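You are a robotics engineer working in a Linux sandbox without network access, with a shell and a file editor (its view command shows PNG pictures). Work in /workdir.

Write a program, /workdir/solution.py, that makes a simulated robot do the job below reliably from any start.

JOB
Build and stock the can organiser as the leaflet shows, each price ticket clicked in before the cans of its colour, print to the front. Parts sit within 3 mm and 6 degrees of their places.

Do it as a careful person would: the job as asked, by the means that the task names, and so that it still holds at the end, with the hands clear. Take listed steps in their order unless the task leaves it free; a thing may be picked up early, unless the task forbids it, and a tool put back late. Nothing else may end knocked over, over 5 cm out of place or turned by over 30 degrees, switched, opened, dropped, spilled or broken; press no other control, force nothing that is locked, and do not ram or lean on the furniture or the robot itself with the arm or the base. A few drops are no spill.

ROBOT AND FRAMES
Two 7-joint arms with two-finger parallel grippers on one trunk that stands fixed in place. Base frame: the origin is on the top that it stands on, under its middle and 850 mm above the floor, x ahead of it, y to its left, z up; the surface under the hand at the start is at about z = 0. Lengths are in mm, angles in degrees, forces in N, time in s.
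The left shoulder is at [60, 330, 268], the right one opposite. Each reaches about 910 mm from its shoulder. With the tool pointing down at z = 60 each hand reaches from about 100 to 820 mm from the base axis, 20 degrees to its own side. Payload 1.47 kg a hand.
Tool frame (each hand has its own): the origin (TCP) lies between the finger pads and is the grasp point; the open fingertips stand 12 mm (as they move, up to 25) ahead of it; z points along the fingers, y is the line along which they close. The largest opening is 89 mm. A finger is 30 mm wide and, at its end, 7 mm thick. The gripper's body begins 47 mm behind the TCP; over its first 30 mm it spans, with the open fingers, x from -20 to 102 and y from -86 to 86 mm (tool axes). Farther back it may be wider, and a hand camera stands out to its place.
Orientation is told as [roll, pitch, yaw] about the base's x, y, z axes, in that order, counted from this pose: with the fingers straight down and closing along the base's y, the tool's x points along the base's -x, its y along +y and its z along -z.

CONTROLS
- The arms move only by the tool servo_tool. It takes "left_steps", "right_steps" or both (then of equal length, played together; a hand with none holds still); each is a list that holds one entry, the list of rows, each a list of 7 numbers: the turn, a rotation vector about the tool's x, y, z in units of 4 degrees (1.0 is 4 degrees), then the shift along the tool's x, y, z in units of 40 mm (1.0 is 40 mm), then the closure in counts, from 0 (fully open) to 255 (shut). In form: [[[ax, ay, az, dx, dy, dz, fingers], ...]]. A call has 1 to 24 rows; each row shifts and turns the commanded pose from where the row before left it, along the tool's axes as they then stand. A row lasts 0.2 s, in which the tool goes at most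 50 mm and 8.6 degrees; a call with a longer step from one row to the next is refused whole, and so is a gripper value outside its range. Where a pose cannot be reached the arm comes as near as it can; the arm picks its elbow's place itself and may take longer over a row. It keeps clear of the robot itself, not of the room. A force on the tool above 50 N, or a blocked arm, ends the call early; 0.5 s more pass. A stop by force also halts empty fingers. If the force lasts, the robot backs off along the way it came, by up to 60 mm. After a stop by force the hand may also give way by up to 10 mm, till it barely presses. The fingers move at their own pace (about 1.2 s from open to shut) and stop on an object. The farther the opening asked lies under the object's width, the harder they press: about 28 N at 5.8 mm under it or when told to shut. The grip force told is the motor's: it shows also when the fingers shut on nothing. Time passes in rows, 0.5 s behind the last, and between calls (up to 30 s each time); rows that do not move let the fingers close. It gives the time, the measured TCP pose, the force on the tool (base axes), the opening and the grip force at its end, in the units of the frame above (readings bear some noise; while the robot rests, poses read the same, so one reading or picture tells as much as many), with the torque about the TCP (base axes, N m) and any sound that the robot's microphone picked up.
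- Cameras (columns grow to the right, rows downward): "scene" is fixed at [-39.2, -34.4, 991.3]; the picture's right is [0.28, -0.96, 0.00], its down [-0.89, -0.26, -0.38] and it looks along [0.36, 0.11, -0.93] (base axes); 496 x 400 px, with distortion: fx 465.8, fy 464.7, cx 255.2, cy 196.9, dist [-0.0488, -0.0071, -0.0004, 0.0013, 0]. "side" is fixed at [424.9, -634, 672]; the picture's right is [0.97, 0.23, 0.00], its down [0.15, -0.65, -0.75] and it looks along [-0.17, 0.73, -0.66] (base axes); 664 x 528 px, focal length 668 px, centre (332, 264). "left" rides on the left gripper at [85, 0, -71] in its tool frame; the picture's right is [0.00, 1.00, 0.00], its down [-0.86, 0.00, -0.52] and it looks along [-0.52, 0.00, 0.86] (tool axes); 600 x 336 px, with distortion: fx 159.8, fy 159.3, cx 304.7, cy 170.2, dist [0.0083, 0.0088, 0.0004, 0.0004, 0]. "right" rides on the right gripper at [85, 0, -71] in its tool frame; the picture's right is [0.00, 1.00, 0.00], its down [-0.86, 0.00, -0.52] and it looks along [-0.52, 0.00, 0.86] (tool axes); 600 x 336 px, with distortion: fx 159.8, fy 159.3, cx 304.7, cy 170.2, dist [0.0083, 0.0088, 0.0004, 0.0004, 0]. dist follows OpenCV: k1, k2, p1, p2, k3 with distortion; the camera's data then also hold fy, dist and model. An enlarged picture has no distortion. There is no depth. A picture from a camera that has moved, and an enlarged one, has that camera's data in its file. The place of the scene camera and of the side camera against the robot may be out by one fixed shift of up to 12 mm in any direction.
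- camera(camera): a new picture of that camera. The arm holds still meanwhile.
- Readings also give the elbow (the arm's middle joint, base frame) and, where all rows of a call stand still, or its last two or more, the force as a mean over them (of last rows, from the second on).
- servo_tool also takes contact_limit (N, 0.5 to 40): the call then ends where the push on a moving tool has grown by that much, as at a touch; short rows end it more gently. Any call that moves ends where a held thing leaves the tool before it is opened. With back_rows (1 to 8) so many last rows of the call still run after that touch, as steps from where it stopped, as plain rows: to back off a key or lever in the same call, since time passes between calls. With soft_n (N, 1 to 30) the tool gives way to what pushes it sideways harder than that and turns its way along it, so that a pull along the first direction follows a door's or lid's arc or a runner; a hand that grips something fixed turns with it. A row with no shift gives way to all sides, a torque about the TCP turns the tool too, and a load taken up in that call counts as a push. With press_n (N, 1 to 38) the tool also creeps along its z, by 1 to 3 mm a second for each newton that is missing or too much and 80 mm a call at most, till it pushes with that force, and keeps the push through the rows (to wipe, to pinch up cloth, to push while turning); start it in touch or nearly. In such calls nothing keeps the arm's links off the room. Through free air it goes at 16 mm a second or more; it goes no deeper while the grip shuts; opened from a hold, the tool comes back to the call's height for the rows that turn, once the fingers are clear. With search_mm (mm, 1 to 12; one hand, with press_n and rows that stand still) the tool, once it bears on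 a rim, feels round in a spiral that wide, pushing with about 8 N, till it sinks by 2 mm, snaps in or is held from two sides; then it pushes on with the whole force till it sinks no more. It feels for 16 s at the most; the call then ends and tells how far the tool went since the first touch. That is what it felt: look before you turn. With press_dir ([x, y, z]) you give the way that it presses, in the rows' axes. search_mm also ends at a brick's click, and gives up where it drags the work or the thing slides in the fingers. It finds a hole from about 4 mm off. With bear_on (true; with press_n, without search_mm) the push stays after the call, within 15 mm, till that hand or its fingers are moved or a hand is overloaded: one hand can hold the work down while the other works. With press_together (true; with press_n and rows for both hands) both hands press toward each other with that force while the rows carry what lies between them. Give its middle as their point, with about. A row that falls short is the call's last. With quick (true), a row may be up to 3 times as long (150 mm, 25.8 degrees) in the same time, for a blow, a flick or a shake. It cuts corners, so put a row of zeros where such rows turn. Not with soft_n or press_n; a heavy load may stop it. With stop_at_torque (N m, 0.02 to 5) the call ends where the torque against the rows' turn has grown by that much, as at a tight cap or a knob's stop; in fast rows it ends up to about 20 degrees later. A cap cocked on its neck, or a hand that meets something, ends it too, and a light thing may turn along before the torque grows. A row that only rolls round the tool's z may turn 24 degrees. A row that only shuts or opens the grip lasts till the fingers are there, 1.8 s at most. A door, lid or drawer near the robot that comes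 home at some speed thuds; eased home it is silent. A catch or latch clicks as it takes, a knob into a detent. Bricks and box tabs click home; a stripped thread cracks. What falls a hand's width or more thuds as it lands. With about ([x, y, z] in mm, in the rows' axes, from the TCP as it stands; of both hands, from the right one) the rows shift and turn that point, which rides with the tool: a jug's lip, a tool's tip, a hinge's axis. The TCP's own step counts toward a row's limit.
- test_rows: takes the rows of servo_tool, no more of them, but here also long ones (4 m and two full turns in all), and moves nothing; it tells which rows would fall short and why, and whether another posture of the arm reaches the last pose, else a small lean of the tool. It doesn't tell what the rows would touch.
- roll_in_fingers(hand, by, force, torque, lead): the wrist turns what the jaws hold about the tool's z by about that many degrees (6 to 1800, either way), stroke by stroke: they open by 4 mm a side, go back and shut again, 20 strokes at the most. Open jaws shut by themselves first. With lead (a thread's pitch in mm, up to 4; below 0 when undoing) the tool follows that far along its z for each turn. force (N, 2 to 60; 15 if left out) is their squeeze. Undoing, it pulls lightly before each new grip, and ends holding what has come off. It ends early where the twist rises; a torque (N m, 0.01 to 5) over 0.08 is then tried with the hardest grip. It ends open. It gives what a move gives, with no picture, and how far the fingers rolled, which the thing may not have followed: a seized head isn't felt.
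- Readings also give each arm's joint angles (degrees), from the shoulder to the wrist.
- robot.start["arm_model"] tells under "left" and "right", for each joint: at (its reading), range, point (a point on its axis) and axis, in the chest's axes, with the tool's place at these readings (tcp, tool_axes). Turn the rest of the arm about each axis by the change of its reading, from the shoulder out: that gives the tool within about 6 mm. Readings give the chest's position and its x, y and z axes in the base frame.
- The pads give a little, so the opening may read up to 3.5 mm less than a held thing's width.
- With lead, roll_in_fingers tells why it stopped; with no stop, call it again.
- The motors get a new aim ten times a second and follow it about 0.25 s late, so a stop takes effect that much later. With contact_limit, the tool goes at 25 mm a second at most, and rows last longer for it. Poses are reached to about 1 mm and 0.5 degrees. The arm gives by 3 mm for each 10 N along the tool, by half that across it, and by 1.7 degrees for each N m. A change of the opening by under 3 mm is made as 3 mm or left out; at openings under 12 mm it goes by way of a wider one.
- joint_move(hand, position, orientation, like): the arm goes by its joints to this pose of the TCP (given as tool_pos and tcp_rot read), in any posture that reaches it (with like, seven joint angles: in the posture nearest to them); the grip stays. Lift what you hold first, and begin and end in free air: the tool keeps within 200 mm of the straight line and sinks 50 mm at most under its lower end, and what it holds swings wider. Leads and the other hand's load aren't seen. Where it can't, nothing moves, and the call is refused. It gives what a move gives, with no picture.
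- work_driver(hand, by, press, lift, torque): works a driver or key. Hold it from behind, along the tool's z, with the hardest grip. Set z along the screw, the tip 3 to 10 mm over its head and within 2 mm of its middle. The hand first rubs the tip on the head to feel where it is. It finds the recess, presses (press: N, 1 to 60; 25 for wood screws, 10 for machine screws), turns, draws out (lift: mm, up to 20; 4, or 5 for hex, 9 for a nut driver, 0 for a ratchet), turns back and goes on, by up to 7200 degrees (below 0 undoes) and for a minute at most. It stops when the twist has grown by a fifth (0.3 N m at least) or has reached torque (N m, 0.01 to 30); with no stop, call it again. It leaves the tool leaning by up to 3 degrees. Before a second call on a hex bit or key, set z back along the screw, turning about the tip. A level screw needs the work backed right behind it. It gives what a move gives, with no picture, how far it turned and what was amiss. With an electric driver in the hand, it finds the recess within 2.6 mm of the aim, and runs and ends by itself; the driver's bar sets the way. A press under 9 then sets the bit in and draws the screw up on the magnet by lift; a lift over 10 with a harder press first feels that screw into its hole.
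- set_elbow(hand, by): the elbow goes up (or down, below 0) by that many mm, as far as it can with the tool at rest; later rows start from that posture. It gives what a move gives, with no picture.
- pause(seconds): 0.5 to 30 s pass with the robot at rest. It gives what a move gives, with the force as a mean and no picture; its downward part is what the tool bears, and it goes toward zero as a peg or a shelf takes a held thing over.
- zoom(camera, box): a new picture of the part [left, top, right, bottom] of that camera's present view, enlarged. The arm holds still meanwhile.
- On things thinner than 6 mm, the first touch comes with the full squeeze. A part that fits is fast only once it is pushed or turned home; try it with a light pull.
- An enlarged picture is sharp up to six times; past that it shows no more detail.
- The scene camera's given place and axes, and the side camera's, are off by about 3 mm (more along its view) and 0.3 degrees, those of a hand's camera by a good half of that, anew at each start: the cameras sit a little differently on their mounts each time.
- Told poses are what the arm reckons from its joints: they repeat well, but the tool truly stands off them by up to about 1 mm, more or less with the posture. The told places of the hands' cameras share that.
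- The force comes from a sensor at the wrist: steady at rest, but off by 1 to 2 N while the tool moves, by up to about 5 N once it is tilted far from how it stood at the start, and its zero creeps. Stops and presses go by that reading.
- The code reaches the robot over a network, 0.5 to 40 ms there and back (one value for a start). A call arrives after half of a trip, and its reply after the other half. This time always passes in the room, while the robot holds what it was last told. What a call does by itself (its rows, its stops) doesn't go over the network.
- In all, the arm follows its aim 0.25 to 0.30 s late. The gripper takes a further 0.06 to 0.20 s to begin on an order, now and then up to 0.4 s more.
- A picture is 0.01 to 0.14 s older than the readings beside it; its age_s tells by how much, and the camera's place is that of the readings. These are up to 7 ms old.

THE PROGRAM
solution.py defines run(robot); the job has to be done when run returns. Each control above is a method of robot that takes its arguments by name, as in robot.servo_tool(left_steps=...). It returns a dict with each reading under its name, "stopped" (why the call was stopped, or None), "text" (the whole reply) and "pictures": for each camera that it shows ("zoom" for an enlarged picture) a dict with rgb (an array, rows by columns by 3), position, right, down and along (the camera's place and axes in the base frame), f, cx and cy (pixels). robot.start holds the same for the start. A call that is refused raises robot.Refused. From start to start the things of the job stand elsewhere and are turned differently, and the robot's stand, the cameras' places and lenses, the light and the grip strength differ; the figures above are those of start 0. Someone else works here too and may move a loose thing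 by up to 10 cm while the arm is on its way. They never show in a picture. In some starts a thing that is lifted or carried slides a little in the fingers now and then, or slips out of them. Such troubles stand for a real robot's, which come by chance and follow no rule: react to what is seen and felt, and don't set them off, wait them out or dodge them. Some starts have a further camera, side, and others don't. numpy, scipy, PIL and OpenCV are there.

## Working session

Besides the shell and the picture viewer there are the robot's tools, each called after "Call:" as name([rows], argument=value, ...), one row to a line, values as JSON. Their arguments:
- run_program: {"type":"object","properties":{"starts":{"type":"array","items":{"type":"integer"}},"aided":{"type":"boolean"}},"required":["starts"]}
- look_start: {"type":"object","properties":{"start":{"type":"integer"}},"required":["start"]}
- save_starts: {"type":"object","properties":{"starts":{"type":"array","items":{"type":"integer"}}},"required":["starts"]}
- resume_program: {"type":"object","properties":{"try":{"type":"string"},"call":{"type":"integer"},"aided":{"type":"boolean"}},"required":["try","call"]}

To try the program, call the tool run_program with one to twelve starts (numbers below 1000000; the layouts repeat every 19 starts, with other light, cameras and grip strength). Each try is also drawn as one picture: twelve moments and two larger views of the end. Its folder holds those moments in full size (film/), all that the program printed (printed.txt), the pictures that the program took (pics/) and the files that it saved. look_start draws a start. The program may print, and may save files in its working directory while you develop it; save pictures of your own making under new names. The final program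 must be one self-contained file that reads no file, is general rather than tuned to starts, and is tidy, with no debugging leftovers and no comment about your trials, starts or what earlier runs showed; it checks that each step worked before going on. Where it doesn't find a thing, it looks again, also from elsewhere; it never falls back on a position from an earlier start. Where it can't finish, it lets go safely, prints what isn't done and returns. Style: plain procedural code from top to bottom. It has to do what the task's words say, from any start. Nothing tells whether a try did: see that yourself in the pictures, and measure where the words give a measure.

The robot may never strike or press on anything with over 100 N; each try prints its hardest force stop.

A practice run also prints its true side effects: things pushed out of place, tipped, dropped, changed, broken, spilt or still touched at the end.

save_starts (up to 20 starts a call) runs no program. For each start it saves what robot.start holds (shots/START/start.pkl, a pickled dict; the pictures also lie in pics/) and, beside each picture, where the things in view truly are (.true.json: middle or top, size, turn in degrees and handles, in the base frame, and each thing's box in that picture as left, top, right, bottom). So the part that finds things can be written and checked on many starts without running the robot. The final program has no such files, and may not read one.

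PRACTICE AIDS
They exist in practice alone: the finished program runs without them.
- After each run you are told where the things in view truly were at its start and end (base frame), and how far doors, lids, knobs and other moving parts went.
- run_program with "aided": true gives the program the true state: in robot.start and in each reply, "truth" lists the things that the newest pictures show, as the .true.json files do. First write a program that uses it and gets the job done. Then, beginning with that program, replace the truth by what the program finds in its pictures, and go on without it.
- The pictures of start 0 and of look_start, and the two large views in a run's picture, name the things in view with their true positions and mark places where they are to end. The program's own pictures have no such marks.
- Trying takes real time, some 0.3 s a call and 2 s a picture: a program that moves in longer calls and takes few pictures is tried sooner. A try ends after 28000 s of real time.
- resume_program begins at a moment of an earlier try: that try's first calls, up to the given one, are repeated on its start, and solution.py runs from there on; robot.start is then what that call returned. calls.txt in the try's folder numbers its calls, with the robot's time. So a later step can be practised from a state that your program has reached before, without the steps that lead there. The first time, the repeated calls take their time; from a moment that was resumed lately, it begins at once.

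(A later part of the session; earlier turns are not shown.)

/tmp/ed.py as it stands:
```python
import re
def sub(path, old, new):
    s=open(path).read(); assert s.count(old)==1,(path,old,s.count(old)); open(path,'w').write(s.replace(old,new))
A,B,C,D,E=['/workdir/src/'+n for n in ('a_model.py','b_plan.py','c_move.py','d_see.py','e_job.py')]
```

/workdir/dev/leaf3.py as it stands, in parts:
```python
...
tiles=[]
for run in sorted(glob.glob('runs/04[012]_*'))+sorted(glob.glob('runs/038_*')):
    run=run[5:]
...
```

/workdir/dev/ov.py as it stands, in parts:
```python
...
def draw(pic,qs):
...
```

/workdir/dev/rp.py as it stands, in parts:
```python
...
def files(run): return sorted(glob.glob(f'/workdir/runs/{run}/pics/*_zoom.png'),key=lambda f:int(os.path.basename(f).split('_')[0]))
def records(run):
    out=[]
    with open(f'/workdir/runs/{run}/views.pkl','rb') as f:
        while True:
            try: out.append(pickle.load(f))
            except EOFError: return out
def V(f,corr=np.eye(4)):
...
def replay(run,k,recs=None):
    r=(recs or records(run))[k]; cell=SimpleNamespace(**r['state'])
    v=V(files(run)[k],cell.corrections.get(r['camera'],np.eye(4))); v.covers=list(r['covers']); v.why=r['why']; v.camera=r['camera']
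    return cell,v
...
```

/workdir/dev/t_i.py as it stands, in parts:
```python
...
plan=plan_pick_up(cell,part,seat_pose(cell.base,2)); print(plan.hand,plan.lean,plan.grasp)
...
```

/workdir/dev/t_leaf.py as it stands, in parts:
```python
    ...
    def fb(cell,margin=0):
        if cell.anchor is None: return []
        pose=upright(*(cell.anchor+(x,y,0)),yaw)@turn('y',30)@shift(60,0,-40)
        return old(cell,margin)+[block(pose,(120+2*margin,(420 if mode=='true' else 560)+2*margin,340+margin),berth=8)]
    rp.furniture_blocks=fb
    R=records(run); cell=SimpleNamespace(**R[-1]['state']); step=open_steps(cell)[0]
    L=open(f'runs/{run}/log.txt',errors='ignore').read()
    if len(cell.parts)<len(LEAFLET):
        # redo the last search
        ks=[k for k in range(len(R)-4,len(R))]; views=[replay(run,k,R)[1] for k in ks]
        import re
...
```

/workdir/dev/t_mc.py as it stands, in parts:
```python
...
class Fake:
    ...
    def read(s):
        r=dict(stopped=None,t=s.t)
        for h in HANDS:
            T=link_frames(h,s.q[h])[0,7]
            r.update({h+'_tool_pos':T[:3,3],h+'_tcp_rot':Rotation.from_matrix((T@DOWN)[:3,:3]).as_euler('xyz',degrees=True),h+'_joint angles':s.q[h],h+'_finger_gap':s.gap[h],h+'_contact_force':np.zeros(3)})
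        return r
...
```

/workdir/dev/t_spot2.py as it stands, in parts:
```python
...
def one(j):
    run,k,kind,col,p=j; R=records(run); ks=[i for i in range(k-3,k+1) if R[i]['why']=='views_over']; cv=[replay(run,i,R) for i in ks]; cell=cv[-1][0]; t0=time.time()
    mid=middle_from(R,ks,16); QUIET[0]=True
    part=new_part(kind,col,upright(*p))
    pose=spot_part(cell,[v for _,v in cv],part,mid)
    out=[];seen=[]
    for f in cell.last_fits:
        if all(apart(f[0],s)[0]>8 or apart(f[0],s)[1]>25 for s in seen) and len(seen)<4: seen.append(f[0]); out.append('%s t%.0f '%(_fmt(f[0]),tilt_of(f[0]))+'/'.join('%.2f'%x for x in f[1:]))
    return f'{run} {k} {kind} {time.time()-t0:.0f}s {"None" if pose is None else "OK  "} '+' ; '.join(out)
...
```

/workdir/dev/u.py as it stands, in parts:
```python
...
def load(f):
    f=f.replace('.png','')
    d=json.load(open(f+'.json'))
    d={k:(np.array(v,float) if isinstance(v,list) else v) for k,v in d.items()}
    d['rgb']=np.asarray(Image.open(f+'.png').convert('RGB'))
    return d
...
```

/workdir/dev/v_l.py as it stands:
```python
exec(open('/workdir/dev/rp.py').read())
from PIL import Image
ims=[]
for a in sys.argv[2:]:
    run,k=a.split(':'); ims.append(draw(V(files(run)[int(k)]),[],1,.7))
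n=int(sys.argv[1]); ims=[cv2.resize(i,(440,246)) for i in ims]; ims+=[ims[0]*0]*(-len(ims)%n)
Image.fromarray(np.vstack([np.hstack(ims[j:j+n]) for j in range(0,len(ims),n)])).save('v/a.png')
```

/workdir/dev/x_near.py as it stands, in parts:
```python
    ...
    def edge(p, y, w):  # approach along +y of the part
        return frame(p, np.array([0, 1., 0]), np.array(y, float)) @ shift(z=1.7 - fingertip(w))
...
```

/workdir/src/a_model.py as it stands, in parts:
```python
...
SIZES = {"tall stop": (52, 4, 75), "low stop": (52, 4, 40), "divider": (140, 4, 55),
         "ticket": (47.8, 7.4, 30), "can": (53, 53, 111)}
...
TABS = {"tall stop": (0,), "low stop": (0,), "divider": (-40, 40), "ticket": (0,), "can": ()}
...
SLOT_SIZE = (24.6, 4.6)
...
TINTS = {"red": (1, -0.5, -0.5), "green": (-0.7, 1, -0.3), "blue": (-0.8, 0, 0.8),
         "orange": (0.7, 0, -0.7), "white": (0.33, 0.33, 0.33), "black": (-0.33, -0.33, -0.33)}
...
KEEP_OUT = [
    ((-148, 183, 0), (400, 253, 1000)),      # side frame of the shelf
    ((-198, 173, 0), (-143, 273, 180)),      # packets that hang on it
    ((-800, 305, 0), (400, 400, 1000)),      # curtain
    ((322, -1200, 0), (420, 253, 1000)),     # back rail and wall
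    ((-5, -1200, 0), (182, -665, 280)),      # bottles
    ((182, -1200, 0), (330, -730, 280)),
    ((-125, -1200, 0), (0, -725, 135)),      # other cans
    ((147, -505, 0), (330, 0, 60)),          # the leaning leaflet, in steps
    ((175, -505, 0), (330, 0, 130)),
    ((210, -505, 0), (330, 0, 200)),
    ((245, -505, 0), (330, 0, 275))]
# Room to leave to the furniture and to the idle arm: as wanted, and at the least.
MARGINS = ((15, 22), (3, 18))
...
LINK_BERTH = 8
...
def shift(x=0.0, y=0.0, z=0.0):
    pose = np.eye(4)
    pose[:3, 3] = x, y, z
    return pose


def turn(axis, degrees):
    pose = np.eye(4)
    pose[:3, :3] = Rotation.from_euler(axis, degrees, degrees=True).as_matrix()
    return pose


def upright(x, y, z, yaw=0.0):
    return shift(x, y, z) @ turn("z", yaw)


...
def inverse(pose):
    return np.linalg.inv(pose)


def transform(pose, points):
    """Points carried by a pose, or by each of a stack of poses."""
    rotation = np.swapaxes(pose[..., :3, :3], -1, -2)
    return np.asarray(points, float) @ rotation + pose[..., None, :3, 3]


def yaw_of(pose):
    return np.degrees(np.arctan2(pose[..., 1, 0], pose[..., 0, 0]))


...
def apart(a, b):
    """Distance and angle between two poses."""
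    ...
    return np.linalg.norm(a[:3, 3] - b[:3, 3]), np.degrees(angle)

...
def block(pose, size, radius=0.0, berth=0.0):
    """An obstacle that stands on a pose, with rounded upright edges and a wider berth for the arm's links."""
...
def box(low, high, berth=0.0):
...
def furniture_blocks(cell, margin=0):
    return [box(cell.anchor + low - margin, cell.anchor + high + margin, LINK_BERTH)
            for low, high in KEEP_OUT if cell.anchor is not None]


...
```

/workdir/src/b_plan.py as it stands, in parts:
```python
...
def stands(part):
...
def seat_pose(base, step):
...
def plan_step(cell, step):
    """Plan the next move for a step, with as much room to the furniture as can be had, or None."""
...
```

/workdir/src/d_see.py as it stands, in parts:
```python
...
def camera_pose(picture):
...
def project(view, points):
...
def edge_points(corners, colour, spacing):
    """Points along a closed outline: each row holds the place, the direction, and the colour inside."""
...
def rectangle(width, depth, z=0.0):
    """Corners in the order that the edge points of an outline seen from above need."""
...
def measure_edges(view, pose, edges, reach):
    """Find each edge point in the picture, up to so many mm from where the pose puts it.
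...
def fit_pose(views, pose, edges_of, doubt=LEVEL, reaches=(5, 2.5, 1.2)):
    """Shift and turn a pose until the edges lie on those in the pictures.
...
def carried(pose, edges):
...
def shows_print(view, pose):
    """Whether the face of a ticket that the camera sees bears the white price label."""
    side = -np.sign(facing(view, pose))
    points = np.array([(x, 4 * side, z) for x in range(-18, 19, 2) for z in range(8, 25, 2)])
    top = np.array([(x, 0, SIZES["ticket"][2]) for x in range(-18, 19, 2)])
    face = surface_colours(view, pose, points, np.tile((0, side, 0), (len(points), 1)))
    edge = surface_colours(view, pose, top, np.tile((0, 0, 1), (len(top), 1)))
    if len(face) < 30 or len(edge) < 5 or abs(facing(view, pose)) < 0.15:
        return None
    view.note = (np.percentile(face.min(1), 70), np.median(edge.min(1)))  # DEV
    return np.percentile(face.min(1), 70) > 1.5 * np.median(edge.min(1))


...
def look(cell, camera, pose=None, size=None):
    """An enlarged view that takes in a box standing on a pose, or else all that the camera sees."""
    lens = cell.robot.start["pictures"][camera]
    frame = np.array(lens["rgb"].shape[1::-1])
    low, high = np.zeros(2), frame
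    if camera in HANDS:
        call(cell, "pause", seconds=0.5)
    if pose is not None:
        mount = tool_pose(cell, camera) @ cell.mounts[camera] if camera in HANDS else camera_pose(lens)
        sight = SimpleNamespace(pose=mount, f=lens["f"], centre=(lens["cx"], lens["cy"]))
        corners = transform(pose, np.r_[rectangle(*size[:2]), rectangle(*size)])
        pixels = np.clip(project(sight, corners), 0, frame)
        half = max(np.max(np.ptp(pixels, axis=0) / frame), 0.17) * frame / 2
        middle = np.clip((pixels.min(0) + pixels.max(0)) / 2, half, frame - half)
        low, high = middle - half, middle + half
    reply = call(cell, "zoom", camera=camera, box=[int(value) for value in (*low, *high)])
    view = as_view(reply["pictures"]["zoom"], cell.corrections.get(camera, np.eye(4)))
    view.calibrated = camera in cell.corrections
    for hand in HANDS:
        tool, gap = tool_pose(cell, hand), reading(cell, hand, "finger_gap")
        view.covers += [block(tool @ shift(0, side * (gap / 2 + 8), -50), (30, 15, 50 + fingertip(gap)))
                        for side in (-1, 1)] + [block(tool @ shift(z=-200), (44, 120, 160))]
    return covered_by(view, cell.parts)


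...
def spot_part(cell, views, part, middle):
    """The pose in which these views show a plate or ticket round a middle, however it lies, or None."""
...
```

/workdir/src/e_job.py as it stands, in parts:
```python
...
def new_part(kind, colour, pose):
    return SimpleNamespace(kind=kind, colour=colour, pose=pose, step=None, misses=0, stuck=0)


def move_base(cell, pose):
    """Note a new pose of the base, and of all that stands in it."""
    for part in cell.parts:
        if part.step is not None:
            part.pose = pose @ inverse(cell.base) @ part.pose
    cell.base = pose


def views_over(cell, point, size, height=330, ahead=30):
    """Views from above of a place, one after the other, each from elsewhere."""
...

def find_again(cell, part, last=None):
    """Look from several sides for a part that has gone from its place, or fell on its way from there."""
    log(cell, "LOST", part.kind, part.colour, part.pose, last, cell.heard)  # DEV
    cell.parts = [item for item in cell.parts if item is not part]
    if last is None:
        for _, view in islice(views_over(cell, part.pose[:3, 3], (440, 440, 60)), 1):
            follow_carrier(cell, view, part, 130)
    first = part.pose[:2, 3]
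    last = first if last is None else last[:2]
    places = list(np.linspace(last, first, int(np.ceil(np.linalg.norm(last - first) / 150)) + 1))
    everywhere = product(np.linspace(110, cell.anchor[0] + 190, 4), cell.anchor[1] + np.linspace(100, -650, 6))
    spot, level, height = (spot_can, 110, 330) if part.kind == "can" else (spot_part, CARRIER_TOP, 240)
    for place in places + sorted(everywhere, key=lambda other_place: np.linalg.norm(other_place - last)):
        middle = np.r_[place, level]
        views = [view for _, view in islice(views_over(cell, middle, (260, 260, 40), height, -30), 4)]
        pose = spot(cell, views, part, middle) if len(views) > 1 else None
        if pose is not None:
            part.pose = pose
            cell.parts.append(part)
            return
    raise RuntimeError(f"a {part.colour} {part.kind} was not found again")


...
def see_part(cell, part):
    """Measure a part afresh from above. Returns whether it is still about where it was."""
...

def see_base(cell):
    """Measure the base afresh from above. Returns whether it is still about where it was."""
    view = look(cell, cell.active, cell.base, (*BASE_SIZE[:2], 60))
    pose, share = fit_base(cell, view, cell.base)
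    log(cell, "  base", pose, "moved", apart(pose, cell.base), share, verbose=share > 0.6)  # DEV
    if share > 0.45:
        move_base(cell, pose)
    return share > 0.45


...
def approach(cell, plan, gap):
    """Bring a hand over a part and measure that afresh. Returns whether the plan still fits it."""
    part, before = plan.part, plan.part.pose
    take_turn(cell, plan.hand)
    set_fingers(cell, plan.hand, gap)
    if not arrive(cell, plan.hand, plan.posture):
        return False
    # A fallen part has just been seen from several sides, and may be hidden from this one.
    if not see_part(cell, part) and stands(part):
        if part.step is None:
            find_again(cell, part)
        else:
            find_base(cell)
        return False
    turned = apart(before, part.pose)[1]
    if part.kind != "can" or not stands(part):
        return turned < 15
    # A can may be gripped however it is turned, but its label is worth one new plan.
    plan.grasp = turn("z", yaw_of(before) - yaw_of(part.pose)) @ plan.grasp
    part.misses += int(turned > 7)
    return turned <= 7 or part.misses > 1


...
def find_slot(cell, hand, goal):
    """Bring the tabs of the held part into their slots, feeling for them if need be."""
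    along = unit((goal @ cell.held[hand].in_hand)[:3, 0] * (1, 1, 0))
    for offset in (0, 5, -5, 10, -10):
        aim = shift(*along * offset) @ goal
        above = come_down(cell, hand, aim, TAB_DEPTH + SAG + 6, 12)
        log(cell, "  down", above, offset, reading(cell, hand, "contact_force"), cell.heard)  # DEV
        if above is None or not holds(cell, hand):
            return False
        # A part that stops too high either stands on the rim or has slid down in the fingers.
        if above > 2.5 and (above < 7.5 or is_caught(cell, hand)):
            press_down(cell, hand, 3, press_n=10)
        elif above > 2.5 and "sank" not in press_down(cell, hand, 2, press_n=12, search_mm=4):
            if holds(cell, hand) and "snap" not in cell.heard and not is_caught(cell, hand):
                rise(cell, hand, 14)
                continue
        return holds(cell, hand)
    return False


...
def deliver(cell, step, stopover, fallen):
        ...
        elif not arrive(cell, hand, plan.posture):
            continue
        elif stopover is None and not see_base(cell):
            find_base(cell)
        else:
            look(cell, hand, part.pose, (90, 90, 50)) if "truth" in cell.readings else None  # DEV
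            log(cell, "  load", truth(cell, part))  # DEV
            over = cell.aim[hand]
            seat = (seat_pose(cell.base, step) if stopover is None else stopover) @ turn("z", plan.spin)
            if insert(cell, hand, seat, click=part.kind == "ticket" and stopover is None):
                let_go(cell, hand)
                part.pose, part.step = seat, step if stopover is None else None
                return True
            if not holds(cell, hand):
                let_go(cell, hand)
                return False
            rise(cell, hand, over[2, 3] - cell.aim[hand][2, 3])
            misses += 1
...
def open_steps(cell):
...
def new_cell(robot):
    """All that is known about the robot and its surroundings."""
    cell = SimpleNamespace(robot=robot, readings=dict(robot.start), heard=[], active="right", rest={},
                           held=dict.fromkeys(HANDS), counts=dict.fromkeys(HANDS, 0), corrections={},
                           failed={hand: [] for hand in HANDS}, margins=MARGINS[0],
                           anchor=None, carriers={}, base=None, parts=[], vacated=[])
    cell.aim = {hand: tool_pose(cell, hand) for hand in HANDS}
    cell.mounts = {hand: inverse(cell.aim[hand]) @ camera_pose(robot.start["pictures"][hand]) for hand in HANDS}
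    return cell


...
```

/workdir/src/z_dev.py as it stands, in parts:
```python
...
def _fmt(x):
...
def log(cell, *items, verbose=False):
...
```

View /workdir/v/a.png

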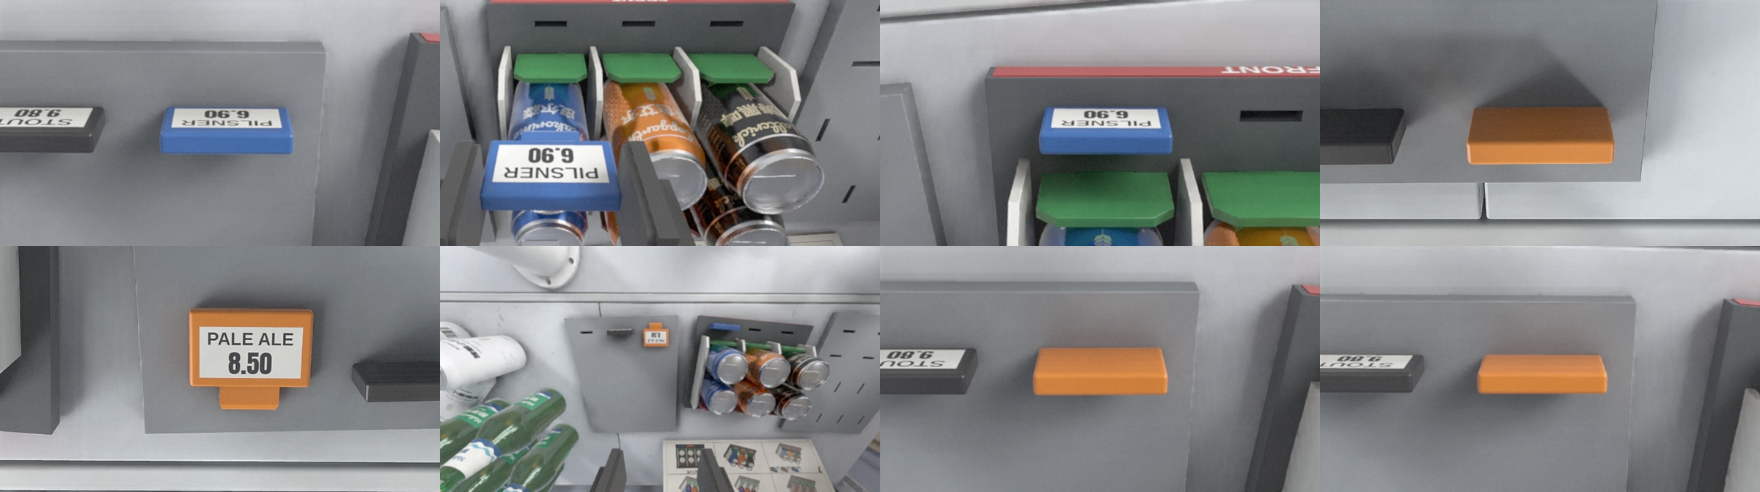

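```bash
cd /workdir && cat > /tmp/e1.py <<'EOF'
exec(open('/tmp/ed.py').read())
sub(D, '''    """Whether the face of a ticket that the camera sees bears the white price label."""''',
 '''    """Whether the face of a ticket that the camera sees bears the white price label, or None if in doubt."""''')
sub(D, '''    return np.percentile(face.min(1), 70) > 1.5 * np.median(edge.min(1))
''', '''    whiteness = np.percentile(face.min(1), 70) / (np.median(edge.min(1)) + 1e-3)
    return None if 1.8 < whiteness < 2.4 else whiteness > 2
''')
sub(E, 'step=None, misses=0, stuck=0)', 'step=None, spotted=False, misses=0, stuck=0)')
sub(E, '''            part.pose = pose
            cell.parts.append(part)
''', '''            part.pose, part.spotted = pose, True
            cell.parts.append(part)
''')
sub(E, '''    # A fallen part has just been seen from several sides, and may be hidden from this one.
    if not see_part(cell, part) and stands(part):
''', '''    # A part that has just been seen from several sides may be hidden from this one.
    spotted, part.spotted = part.spotted, False
    if not see_part(cell, part) and stands(part) and not spotted:
''')
sub(E, '''def see_base(cell):''', '''def see_slot(cell, kind, slot):
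    """The pose of an empty place in the rack or the tray, measured afresh by its slots if it has any."""
    edges = [edge_points(rectangle(*SLOT_SIZE) + (tab, 0, 0), "black", 1.5) for tab in TABS[kind]]
    if not edges:
        return slot
    view = look(cell, cell.active, slot, (SIZES[kind][0] + 30, 60, 0))
    pose, share = fit_pose([view], slot, lambda *_: np.concatenate(edges), (9, 9, 0, 0, 0, 2), (8, 3, 1.2))
    log(cell, "  slot", pose, apart(pose, slot), share)  # DEV
    return pose if share > 0.7 else slot


def see_base(cell):''')
sub(E, '''            seat = (seat_pose(cell.base, step) if stopover is None else stopover) @ turn("z", plan.spin)
''', '''            place = seat_pose(cell.base, step) if stopover is None else see_slot(cell, part.kind, stopover)
            seat = place @ turn("z", plan.spin)
''')
sub(E, '''    for offset in (0, 5, -5, 10, -10):
        aim''', '''    # A part that is held by its faces may have slid sideways in the fingers.
    for offset in (0, 5, -5, 10, -10) if cell.held[hand].width < 9 else (0,):
        aim''')
EOF
python3 /tmp/e1.py
cat > /tmp/t1.py <<'EOF'
from dev.rp import *
from dev.rp import _fmt
for run,ks in (('042_start381',(74,75,76,93)),('042_start382',(82,83,84,85)),('042_start386',(46,47,48))):
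    R=records(run)
    for k in ks:
        cell,v=replay(run,k,R); out=[]
        for kind,slot in cell.vacated:
            edges=[edge_points(rectangle(*SLOT_SIZE) + (tab, 0, 0), "black", 1.5) for tab in TABS[kind]]
            if edges:
                p,s=fit_pose([v], slot, lambda *_: np.concatenate(edges), (9, 9, 0, 0, 0, 2), (8, 3, 1.2))
                if s: out.append('%s %s %.2f'%(kind[:3],_fmt(inverse(slot)@p),s))
        print(run,k,out)
EOF
python3 - < /tmp/t1.py
```

```text
042_start381 74 ['tal <1.6 1.1 0.0|0.8> 1.00', 'tal <1.5 1.1 0.0|1.0> 1.00', 'low <1.3 1.5 0.0|1.0> 1.00', 'div <0.8 -2.1 0.0|0.0> 1.00', 'div <1.0 -1.9 0.0|-0.1> 1.00', 'div <0.9 -1.7 0.0|0.1> 1.00', 'tic <-0.1 -5.5 0.0|-1.2> 0.39', 'tic <4.4 -0.0 0.0|0.2> 1.00']
042_start381 75 ['tic <-1.6 -1.6 0.0|-1.2> 0.45', 'tic <1.3 -0.1 0.0|-0.0> 1.00']
042_start381 76 ['tic <-0.0 -7.3 0.0|-0.5> 0.32', 'tic <0.7 0.2 0.0|0.4> 1.00']
042_start381 93 ['tic <1.1 -2.5 0.0|0.2> 1.00', 'tic <0.3 -0.4 0.0|0.1> 1.00']
042_start382 82 ['tic <0.3 -1.0 0.0|-0.2> 1.00', 'tic <-0.9 -0.1 0.0|-0.1> 1.00']
042_start382 83 ['tic <-0.2 -0.1 0.0|-0.2> 1.00', 'tic <-1.3 1.4 0.0|0.4> 1.00', 'tic <-0.5 1.1 0.0|0.2> 1.00']
042_start382 84 ['tic <-0.7 -0.3 0.0|-0.3> 1.00', 'tic <-0.9 1.1 0.0|0.2> 1.00']
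042_start382 85 ['tic <-0.2 -0.5 0.0|-0.0> 1.00', 'tic <-1.2 1.1 0.0|0.1> 1.00', 'tic <-0.5 0.8 0.0|0.1> 1.00']
042_start386 46 ['tal <-0.1 -0.2 0.0|-0.2> 1.00', 'tal <-0.2 -0.1 0.0|0.1> 1.00', 'tal <-0.1 -0.0 0.0|-0.1> 1.00', 'div <-0.1 0.2 0.0|-0.0> 1.00', 'div <-0.4 3.0 0.0|3.8> 0.88', 'div <-0.1 0.3 0.0|0.1> 0.74']
042_start386 47 ['tal <-0.4 0.2 0.0|-0.2> 1.00', 'tal <-0.6 0.3 0.0|0.0> 1.00', 'tal <-0.8 0.4 0.0|0.0> 1.00', 'low <-0.5 0.2 0.0|0.1> 1.00', 'low <-0.7 0.3 0.0|0.2> 1.00', 'div <0.1 0.5 0.0|0.0> 1.00', 'div <-0.2 2.9 0.0|3.3> 0.84', 'div <0.1 0.7 0.0|0.1> 0.79']
042_start386 48 ['tal <-0.1 0.9 0.0|0.2> 0.96', 'tal <0.2 0.8 0.0|-0.2> 1.00', 'low <0.3 0.9 0.0|-0.2> 1.00', 'low <0.1 1.0 0.0|-0.4> 1.00', 'div <0.5 -0.3 0.0|0.0> 1.00', 'div <0.5 3.5 0.0|5.0> 0.79', 'div <0.3 -0.1 0.0|0.2> 0.64']
```

```bash
cd /workdir && cat > dev/leaf4.py <<'EOF'
from dev.rp import *
QUIET[0]=True
TINTS['b']=(1.5,0.6,-1.9)
tiles=[]
corners=transform(turn('y',-60)@shift(158),rectangle(316,420))
for run in sorted(glob.glob('runs/04[012]_*'))+sorted(glob.glob('runs/038_*')):
    run=run[5:]
    try: R=records(run)
    except Exception: continue
    a=R[-1]['state']['anchor']; cands=[]
    P=edge_points(corners,'white',10)[:,:3]+a+(165,-265,0)
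    F=files(run)
    for k,r in enumerate(R):
        if r['why']=='views_over' and r['camera'] in r['state']['corrections']:
            d=json.load(open(F[k][:-3]+'json')); v=SimpleNamespace(pose=camera_pose(d),f=d['f'],centre=np.array([d['cx'],d['cy']]))
            uv=project(v,P); cands.append((((uv>0)&(uv<(600,336))).all(1).mean(),k))
    cands.sort(reverse=True)
    if not cands or cands[0][0]<0.3: continue
    views=[replay(run,k,R)[1] for _,k in cands[:1]]; out=[]
    for t in ('white','b'):
      for z in (0,5):
        e=edge_points(corners,t,8); e=e[e[:,2]<250]
        fits=[fit_pose(views,shift(*(a+(x,y,z))),lambda *_:e,(30,30,2,0,1,4),(20,10,4,2)) for x in (155,180) for y in range(-220,-341,-40)]
        pose,sh=max(fits,key=lambda f:f[1]); out.append('%s %4.0f %4.0f %2.0f %4.1f %.2f'%(t,*(pose[:3,3]-a),yaw_of(pose),sh))
    print(run[4:],'%2d'%(int(run.split('start')[1])%19),'%.2f'%(len(measure_edges(views[0],pose,e,2)[0])/len(e)),' | '.join(out))
    tiles.append(cv2.resize(draw(views[0],[(transform(pose,e[:,:3]),(255,0,0))]),(450,252)))
from PIL import Image
Image.fromarray(np.vstack([np.hstack(tiles[i:i+4]) for i in range(0,len(tiles)//4*4,4)][:3])).save('v/a.png')
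EOF
python3 -m dev.leaf4
```

```text
start100  5 0.61 white  174 -266  5  3.4 1.00 | white  174 -267  5  3.4 1.00 | b  174 -267  5  3.5 1.00 | b  174 -267  6  3.4 1.00
start101  6 0.67 white  179 -229 -3 -0.9 0.98 | white  178 -229 -2 -0.9 0.98 | b  175 -242  5 -0.9 1.00 | b  175 -242  6 -0.9 1.00
start102  7 0.70 white  158 -318  6  2.3 0.99 | white  157 -318  6  2.3 0.99 | b  157 -318  6  2.2 0.99 | b  157 -318  6  2.2 0.99
start103  8 0.63 white  189 -264 -0 -0.9 0.86 | white  190 -264  5 -0.9 0.87 | b  189 -264 -0 -0.9 0.89 | b  190 -264  5 -0.8 0.90
start105 10 0.74 white  177 -260 -3  0.9 0.98 | white  178 -260  1  0.9 0.95 | b  178 -269  3  0.9 0.95 | b  179 -269  5  0.9 0.95
start106 11 0.52 white  172 -252  0 -1.6 0.98 | white  172 -254  5 -1.6 1.00 | b  172 -252  0 -1.6 0.98 | b  172 -254  5 -1.6 1.00
start209  0 0.62 white  188 -264 -2 -0.0 0.99 | white  186 -267  4 -0.0 0.93 | b  187 -276  1 -0.0 0.93 | b  186 -279  7 -0.0 1.00
start210  1 0.58 white  165 -215  0  0.8 0.97 | white  163 -218  5  0.8 0.99 | b  165 -216  0  0.7 0.93 | b  163 -218  5  0.7 0.96
start211  2 0.76 white  167 -252  7  0.3 0.97 | white  167 -253  7  0.3 0.98 | b  167 -252  6  0.3 0.93 | b  167 -253  8  0.3 0.98
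start212  3 0.57 white  190 -227  1  0.8 0.96 | white  189 -230  6  0.8 1.00 | b  190 -227  0  0.8 0.96 | b  189 -229  6  0.8 1.00
start213  4 0.75 white  151 -230  6 -1.4 1.00 | white  151 -230  6 -1.5 1.00 | b  151 -230  5 -1.5 1.00 | b  151 -230  6 -1.5 1.00
start102  7 0.70 white  174 -305 -1  2.8 0.93 | white  174 -305  0  2.8 0.92 | b  174 -316  6  2.8 1.00 | b  174 -316  7  2.8 1.00
start106 11 0.68 white  205 -252  7 -0.6 0.55 | white  208 -251  6  0.1 1.00 | b  208 -251  5  0.1 0.99 | b  207 -251  6  0.0 0.99
start107 12 0.71 white  186 -258  2  1.5 0.92 | white  186 -258  6  1.5 1.00 | b  186 -258  2  1.5 0.91 | b  185 -259  7  1.5 0.99
start108 13 0.66 white  172 -259  6  3.8 1.00 | white  171 -259  6  3.8 1.00 | b  171 -259  6  3.8 1.00 | b  171 -260  6  3.8 1.00
start109 14 0.60 white  173 -259  0  3.0 1.00 | white  170 -260  5  3.0 1.00 | b  172 -258  0  3.0 1.00 | b  169 -260  5  3.0 1.00
start110 15 0.71 white  172 -305 -3 -0.1 0.84 | white  172 -305  0 -0.1 0.80 | b  172 -315  4 -0.0 0.82 | b  172 -315  5 -0.0 0.82
start111 16 0.85 white  173 -300  5 -1.3 1.00 | white  173 -300  5 -1.3 1.00 | b  173 -300  5 -1.3 1.00 | b  173 -300  5 -1.3 1.00
start112 17 0.65 white  170 -253  1  0.6 0.89 | white  168 -254  5  0.6 0.99 | b  168 -254  5  0.7 0.95 | b  168 -255  5  0.6 0.95
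start113 18 0.68 white  162 -265  4  1.8 1.00 | white  161 -265  4  1.8 1.00 | b  161 -265  4  1.8 1.00 | b  161 -265  4  1.8 1.00
start114  0 0.41 white  191 -280  0 -0.1 0.89 | white  191 -283  5 -0.1 0.86 | b  191 -280  0 -0.2 0.92 | b  191 -283  5 -0.2 0.96
start122  8 0.56 white  182 -264 -0 -2.1 1.00 | white  182 -266  5 -2.1 1.00 | b  182 -263 -0 -2.2 1.00 | b  182 -266  5 -2.2 1.00
start123  9 0.41 white  184 -266  0 -2.7 0.98 | white  180 -268  5 -2.7 1.00 | b  183 -267  0 -2.4 0.92 | b  179 -269  5 -2.5 0.94
start380  0 0.29 white  189 -280 -0 -0.2 0.97 | white  184 -283  5 -0.1 0.97 | b  188 -280 -0 -0.2 0.97 | b  184 -283  5 -0.2 0.94
start381  1 0.69 white  159 -221  4  0.9 1.00 | white  159 -221  5  0.9 1.00 | b  159 -221  5  0.9 1.00 | b  158 -221  5  0.9 1.00
start382  2 0.52 white  170 -249  1  0.4 0.97 | white  168 -250  6  0.4 1.00 | b  170 -248  1  0.4 0.97 | b  168 -250  6  0.4 1.00
start383  3 0.55 white  189 -231  0  1.2 0.87 | white  185 -229  5  1.2 0.88 | b  188 -231  0  1.2 0.78 | b  185 -229  5  1.2 0.78
start384  4 0.49 white  161 -220  0 -3.3 0.59 | white  169 -225  5  1.1 0.50 | b  156 -225 -0 -1.5 0.97 | b  153 -228  5 -1.5 0.97
start386  6 0.69 white  177 -236  5 -1.1 1.00 | white  177 -236  5 -1.0 1.00 | b  177 -236  5 -1.1 1.00 | b  177 -236  5 -1.1 1.00
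start387  7 0.52 white  161 -315  5  2.3 1.00 | white  160 -315  5  2.3 1.00 | b  161 -315  5  2.3 1.00 | b  160 -315  5  2.3 1.00
start388  8 0.56 white  184 -265 -0 -2.2 0.93 | white  181 -267  5 -2.2 0.93 | b  183 -266  2 -2.3 0.93 | b  181 -267  4 -2.3 1.00
start389  9 0.41 white  179 -272  0 -2.6 1.00 | white  176 -259  5 -2.6 0.98 | b  179 -272  0 -2.5 1.00 | b  174 -269  5 -2.5 0.98
start390 10 0.47 white  183 -267  0  1.0 1.00 | white  179 -269  5  1.0 0.98 | b  182 -267  0  1.0 1.00 | b  178 -269  5  1.0 0.98
start391 11 0.34 white  172 -254  5 -1.5 1.00 | white  171 -254  5 -1.5 1.00 | b  171 -254  4 -1.5 1.00 | b  171 -254  5 -1.5 1.00
start304  0 0.56 white  190 -273 -0  0.0 0.96 | white  190 -272  5 -0.0 0.99 | b  190 -346 -0  0.0 0.66 | b  190 -300  5  0.0 0.71
start305  1 0.40 white  163 -225  0  0.8 0.90 | white  159 -223  5  0.8 0.90 | b  163 -225  0  0.8 0.96 | b  159 -223  5  0.8 0.94
start306  2 0.45 white  172 -247 -0  0.3 1.00 | white  167 -245  5  0.3 0.98 | b  171 -247 -0  0.3 0.98 | b  166 -245  5  0.3 0.98
start307  3 0.56 white  189 -234  0  1.1 0.94 | white  186 -232  5  1.1 0.96 | b  189 -234  0  1.1 1.00 | b  186 -232  5  1.1 1.00
start308  4 0.51 white  160 -228 -0 -1.5 1.00 | white  157 -230  5 -1.5 1.00 | b  160 -227 -0 -1.5 1.00 | b  157 -230  5 -1.5 1.00
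start310  6 0.45 white  176 -234  0 -1.2 1.00 | white  172 -237  5 -1.2 1.00 | b  176 -234 -0 -1.2 0.98 | b  172 -237  5 -1.2 1.00
start311  7 0.60 white  153 -318  3  2.3 0.97 | white  154 -319  5  2.3 0.97 | b  153 -318  4  2.3 1.00 | b  154 -319  5  2.3 1.00
start312  8 0.52 white  183 -262  0 -2.1 0.94 | white  179 -264  5 -2.1 0.97 | b  182 -262  1 -2.2 0.94 | b  179 -264  5 -2.2 0.98
start313  9 0.42 white  184 -263  0 -2.6 0.96 | white  179 -270  5 -2.6 0.98 | b  183 -273  0 -2.6 0.96 | b  179 -270  5 -2.6 0.98
start314 10 0.46 white  181 -264  0  1.1 0.98 | white  178 -267  5  1.1 1.00 | b  180 -264  0  1.0 0.98 | b  177 -267  5  1.0 1.00
start322 18 0.44 white  166 -264  0  2.0 1.00 | white  161 -261  5  2.0 1.00 | b  165 -264  0  1.9 1.00 | b  161 -261  5  1.9 1.00
```

View /workdir/v/a.png

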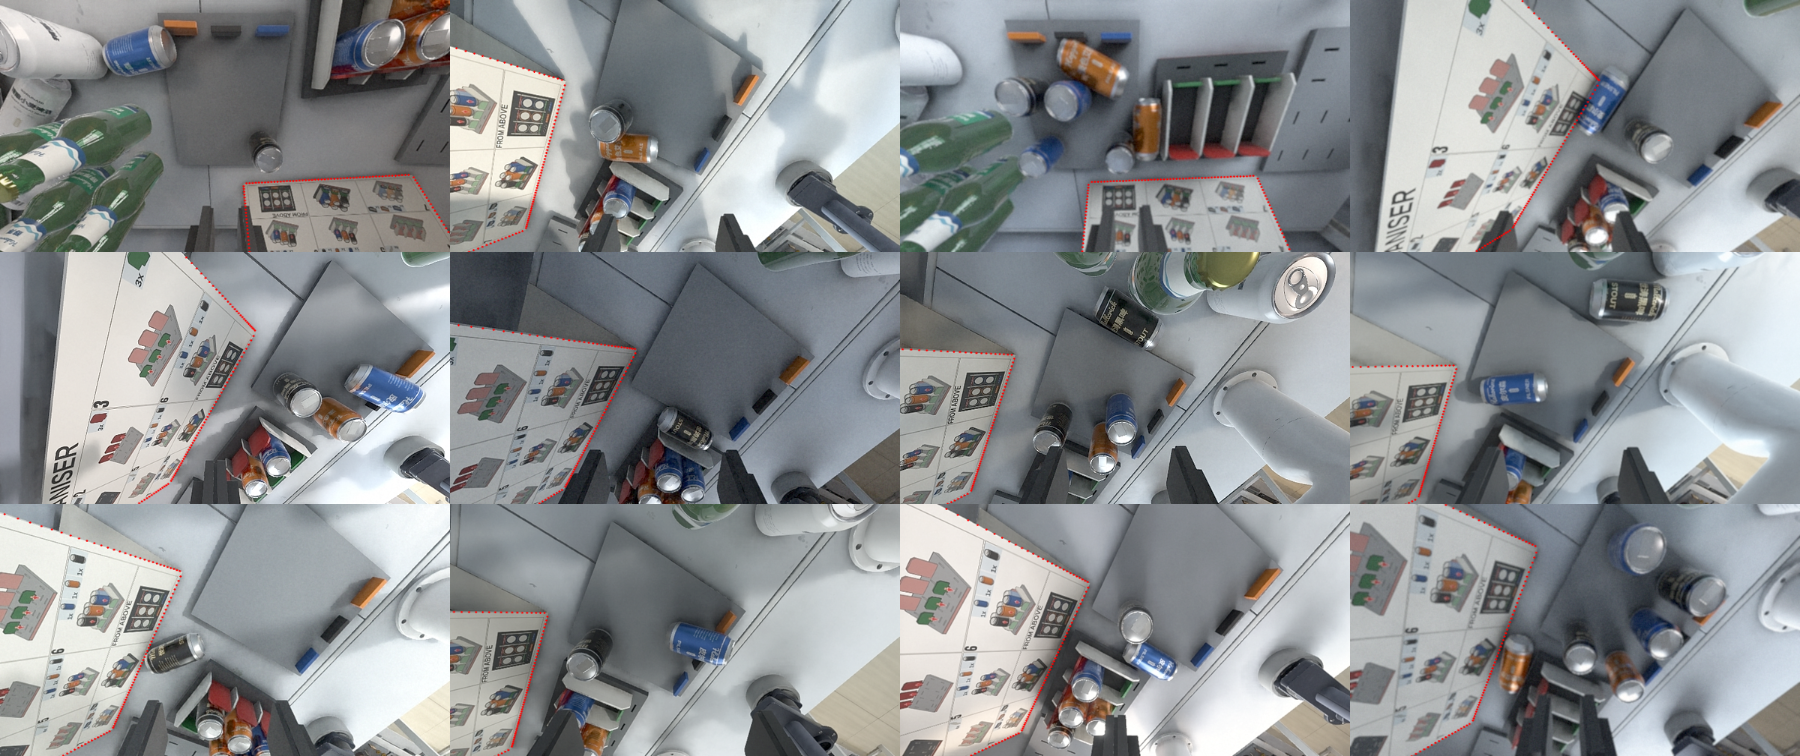

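```bash
cd /workdir && cat > /tmp/e1.py <<'EOF'
exec(open('/tmp/ed.py').read())
sub(A, '''    ((-125, -1200, 0), (0, -725, 135)),      # other cans
    ((147, -505, 0), (330, 0, 60)),          # the leaning leaflet, in steps
    ((175, -505, 0), (330, 0, 130)),
    ((210, -505, 0), (330, 0, 200)),
    ((245, -505, 0), (330, 0, 275))]
''', '''    ((-125, -1200, 0), (0, -725, 135))]      # other cans
# The leaflet's sheet leans on a stand: its size, its slope, and the boxes that it may be in until it is measured.
SHEET_SIZE, SHEET_SLOPE = (316, 420, 140), 60
SHEET_ZONE = [((x, -505, 0), (330, 0, z)) for x, z in ((147, 60), (175, 130), (210, 200), (245, 275))]
''')
sub(A, '''    return [box(cell.anchor + low - margin, cell.anchor + high + margin, LINK_BERTH)
            for low, high in KEEP_OUT if cell.anchor is not None]
''', '''    if cell.anchor is None:
        return []
    found = [box(cell.anchor + low - margin, cell.anchor + high + margin, LINK_BERTH)
             for low, high in KEEP_OUT + SHEET_ZONE * (cell.sheet is None)]
    if cell.sheet is not None:
        back = cell.sheet @ shift(z=-SHEET_SIZE[2] - margin)
        found.append(block(back, np.add(SHEET_SIZE, 2 * margin), berth=LINK_BERTH))
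    return found
''')
sub(E, '''def find_again(cell, part, last=None):''', '''def find_sheet(cell):
    """Measure where the leaflet stands, so that a hand can fetch what has fallen close to it."""
    on_stand = turn("y", -SHEET_SLOPE) @ shift(SHEET_SIZE[0] / 2)
    edges = carried(on_stand, edge_points(rectangle(*SHEET_SIZE[:2]), "white", 8))
    edges = edges[edges[:, 2] < 250]
    feet = [shift(*cell.anchor + (x, y, 5)) for x, y in product((155, 180), range(-340, -200, 40))]
    for _, view in islice(views_over(cell, cell.anchor + (70, -270, 0), (500, 600, 0)), 3):
        fits = [fit_pose([view], foot, lambda *_: edges, (30, 30, 0, 0, 0, 4), (20, 10, 4, 2)) for foot in feet]
        foot, share = max(fits, key=lambda fit: fit[1])
        in_view = len(measure_edges(view, foot, edges, 2)[0]) / len(edges)
        log(cell, "sheet", shift(*-cell.anchor) @ foot, share, in_view)  # DEV
        if share > 0.75 and in_view > 0.55:
            cell.sheet = foot @ on_stand
            return


def find_again(cell, part, last=None):''')
sub(E, '''    if last is None:
        for _, view in islice(views_over(cell, part.pose[:3, 3], (440, 440, 60)), 1):''', '''    if cell.sheet is None:
        find_sheet(cell)
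    if last is None:
        for _, view in islice(views_over(cell, part.pose[:3, 3], (440, 440, 60)), 1):''')
sub(E, "anchor=None, carriers={}, base=None,", "anchor=None, sheet=None, carriers={}, base=None,")
EOF
python3 /tmp/e1.py
python3 - <<'EOF'
s=open('/workdir/dev/rp.py').read()
s=s.replace("            try: out.append(pickle.load(f))\n","            try:\n                out.append(pickle.load(f)); out[-1]['state'].setdefault('sheet',None)\n                for p in out[-1]['state']['parts']: vars(p).setdefault('spotted',False)\n")
open('/workdir/dev/rp.py','w').write(s)
EOF
cat > /tmp/t1.py <<'EOF'
import dev.rp as rp
from dev.rp import *
run='042_start386'; R=records(run); cv=[replay(run,k,R) for k in range(52,56)]; cell=cv[-1][0]; views=[v for _,v in cv]
rp.views_over=lambda *a:[('right',v) for v in views]
find_sheet(cell)
part=new_part('divider','white',upright(400,400,16))
part.pose=spot_part(cell,views,part,np.array([450,200,16])); cell.parts.append(part)
t=time.time(); plan=plan_step(cell,open_steps(cell)[0]); print(plan and (plan.hand,plan.lean,plan.cost,cell.margins),time.time()-t, cell.base[:3,3],cell.anchor)
EOF
export OMP_NUM_THREADS=1 OPENBLAS_NUM_THREADS=1; python3 - < /tmp/t1.py | cut -c1-220; python3 dev/v_l.py 2 042_start386:52 042_start386:53 042_start386:54 042_start386:55; awk '$1>=240' runs/042_start386/log.txt | cut -c1-180 | grep -v "~  grip" | head -30
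```

```text
sheet <178.3 -236.3 5.0|-0.8> 1.0 0.40
sheet <178.7 -235.3 5.0|-0.8> 1.0 0.37
sheet <178.6 -234.7 5.0|-0.8> 1.0 0.49
spotted divider white <509.6 188.1 1.6|-74.7> (0.79 0.78) tilt 86.3  ((0.79 0.78) (0.79 0.78) (0.79 0.78) (0.79 0.78) (0.77 0.78) (0.77 0.77) (0.39 0.36) (0.39 0.36))
('left', 0, np.float64(3.943166267116296), (15, 22)) 0.12688326835632324 [330.39 259.48  18.  ] [361.44 514.66   0.  ]
 243 #199 v40 ~  reached 0.50 (0.00 0.30 0.60)
 251 #205 v41 ~  base <330.4 259.5 18.0|-4.2> moved (0.20 0.00) 0.95
 251 #205 v41   load 
 255 #207 v41   down -0.30 0 (-0.40 0.50 1.5) ()
 255 #207 v41 ~  let go (-0.40 0.50 1.5)
 259 #211 v42   seen <336.2 225.7 18.0|175.9> 1.0 (0.33 0.03) 0.01 
 259 #211 v42   check <0.3 -0.2 0.0|-180.0> 0.34 -0.23
 259 #211 v42 8 divider white left lean 0 cost 4.9  None
 265 #216 v43 ~  carrier (0.20 0.00) 1.0
 265 #216 v43   seen <410.7 488.1 16.0|-3.2> 1.0 (0.05 0.03) 0.02 
 269 #218 v43 ~  reached 0.20 (0.20 0.30 0.70)
 272 #220 v43 STOP servo_tool stopped in row 5 (left hand): the held thing left the tool; the commanded pose is now the measured one
 272 #220 v43 SLIPPED OUT ()
 272 #220 v43 8 divider white left lean 0 cost 2.1  None
 275 #224 v44 ~  carrier (0.19 0.01) 0.49
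 275 #224 v44   seen None 0.24 False False 
 275 #224 v44 LOST divider white <410.7 488.1 16.0|-3.2> None ()
 278 #227 v45   carrier (0.37 0.01) 0.99
 292 #239 v49 spotted divider white <445.2 489.3 18.6|-178.8> 0.90 tilt 91.4  (0.90 0.90 0.90 0.90 0.89 0.89 0.88 0.88 0.86 0.67 0.61 0.18 0.17 0.16 0.15 0.13 0.12 0.10 0.03 0.00 0
 292 #239 v49 8 divider white left lean (fallen 0.00 2 55 10.7 4) cost 51.3  None
 306 #243 v50   seen <445.1 489.1 18.4|-178.7> 0.95 (0.32 0.10) 91.3 
 310 #245 v50   reached -1.6 (-0.10 -0.50 1.9)
 316 #251 v51   in hand (0.85 0.22) 0.83 was  now  90.0 90.1 (0.83 0.72 0.72 0.60 0.46 0.42 0.23 0.07 0.02 0.07 0.03 0.03 0.10)
 316 #251 v51 NO DELIVERY None
 316 #251 v51   hand-over options 48 (29.5 29.5 32.3)
 316 #251 v51   meeting 0.58 <395.8 121.8 293.6|-10.9> (-12.5 -11.8 -5.5 132.8 62.1 101.6 -49.9) (72.2 -13.0 4.1 114.9 -39.5 64.0 -77.4)
 324 #254 v51 STOP joint_move stopped (left hand): the held thing left the tool; the commanded pose is now the measured one
 324 #254 v51 HEARD thud
 324 #254 v51 SLIPPED OUT (thud)
 324 #254 v51 LOST divider white <445.1 489.1 18.4|-178.7> (402.0 264.4 229.0) (thud)
```

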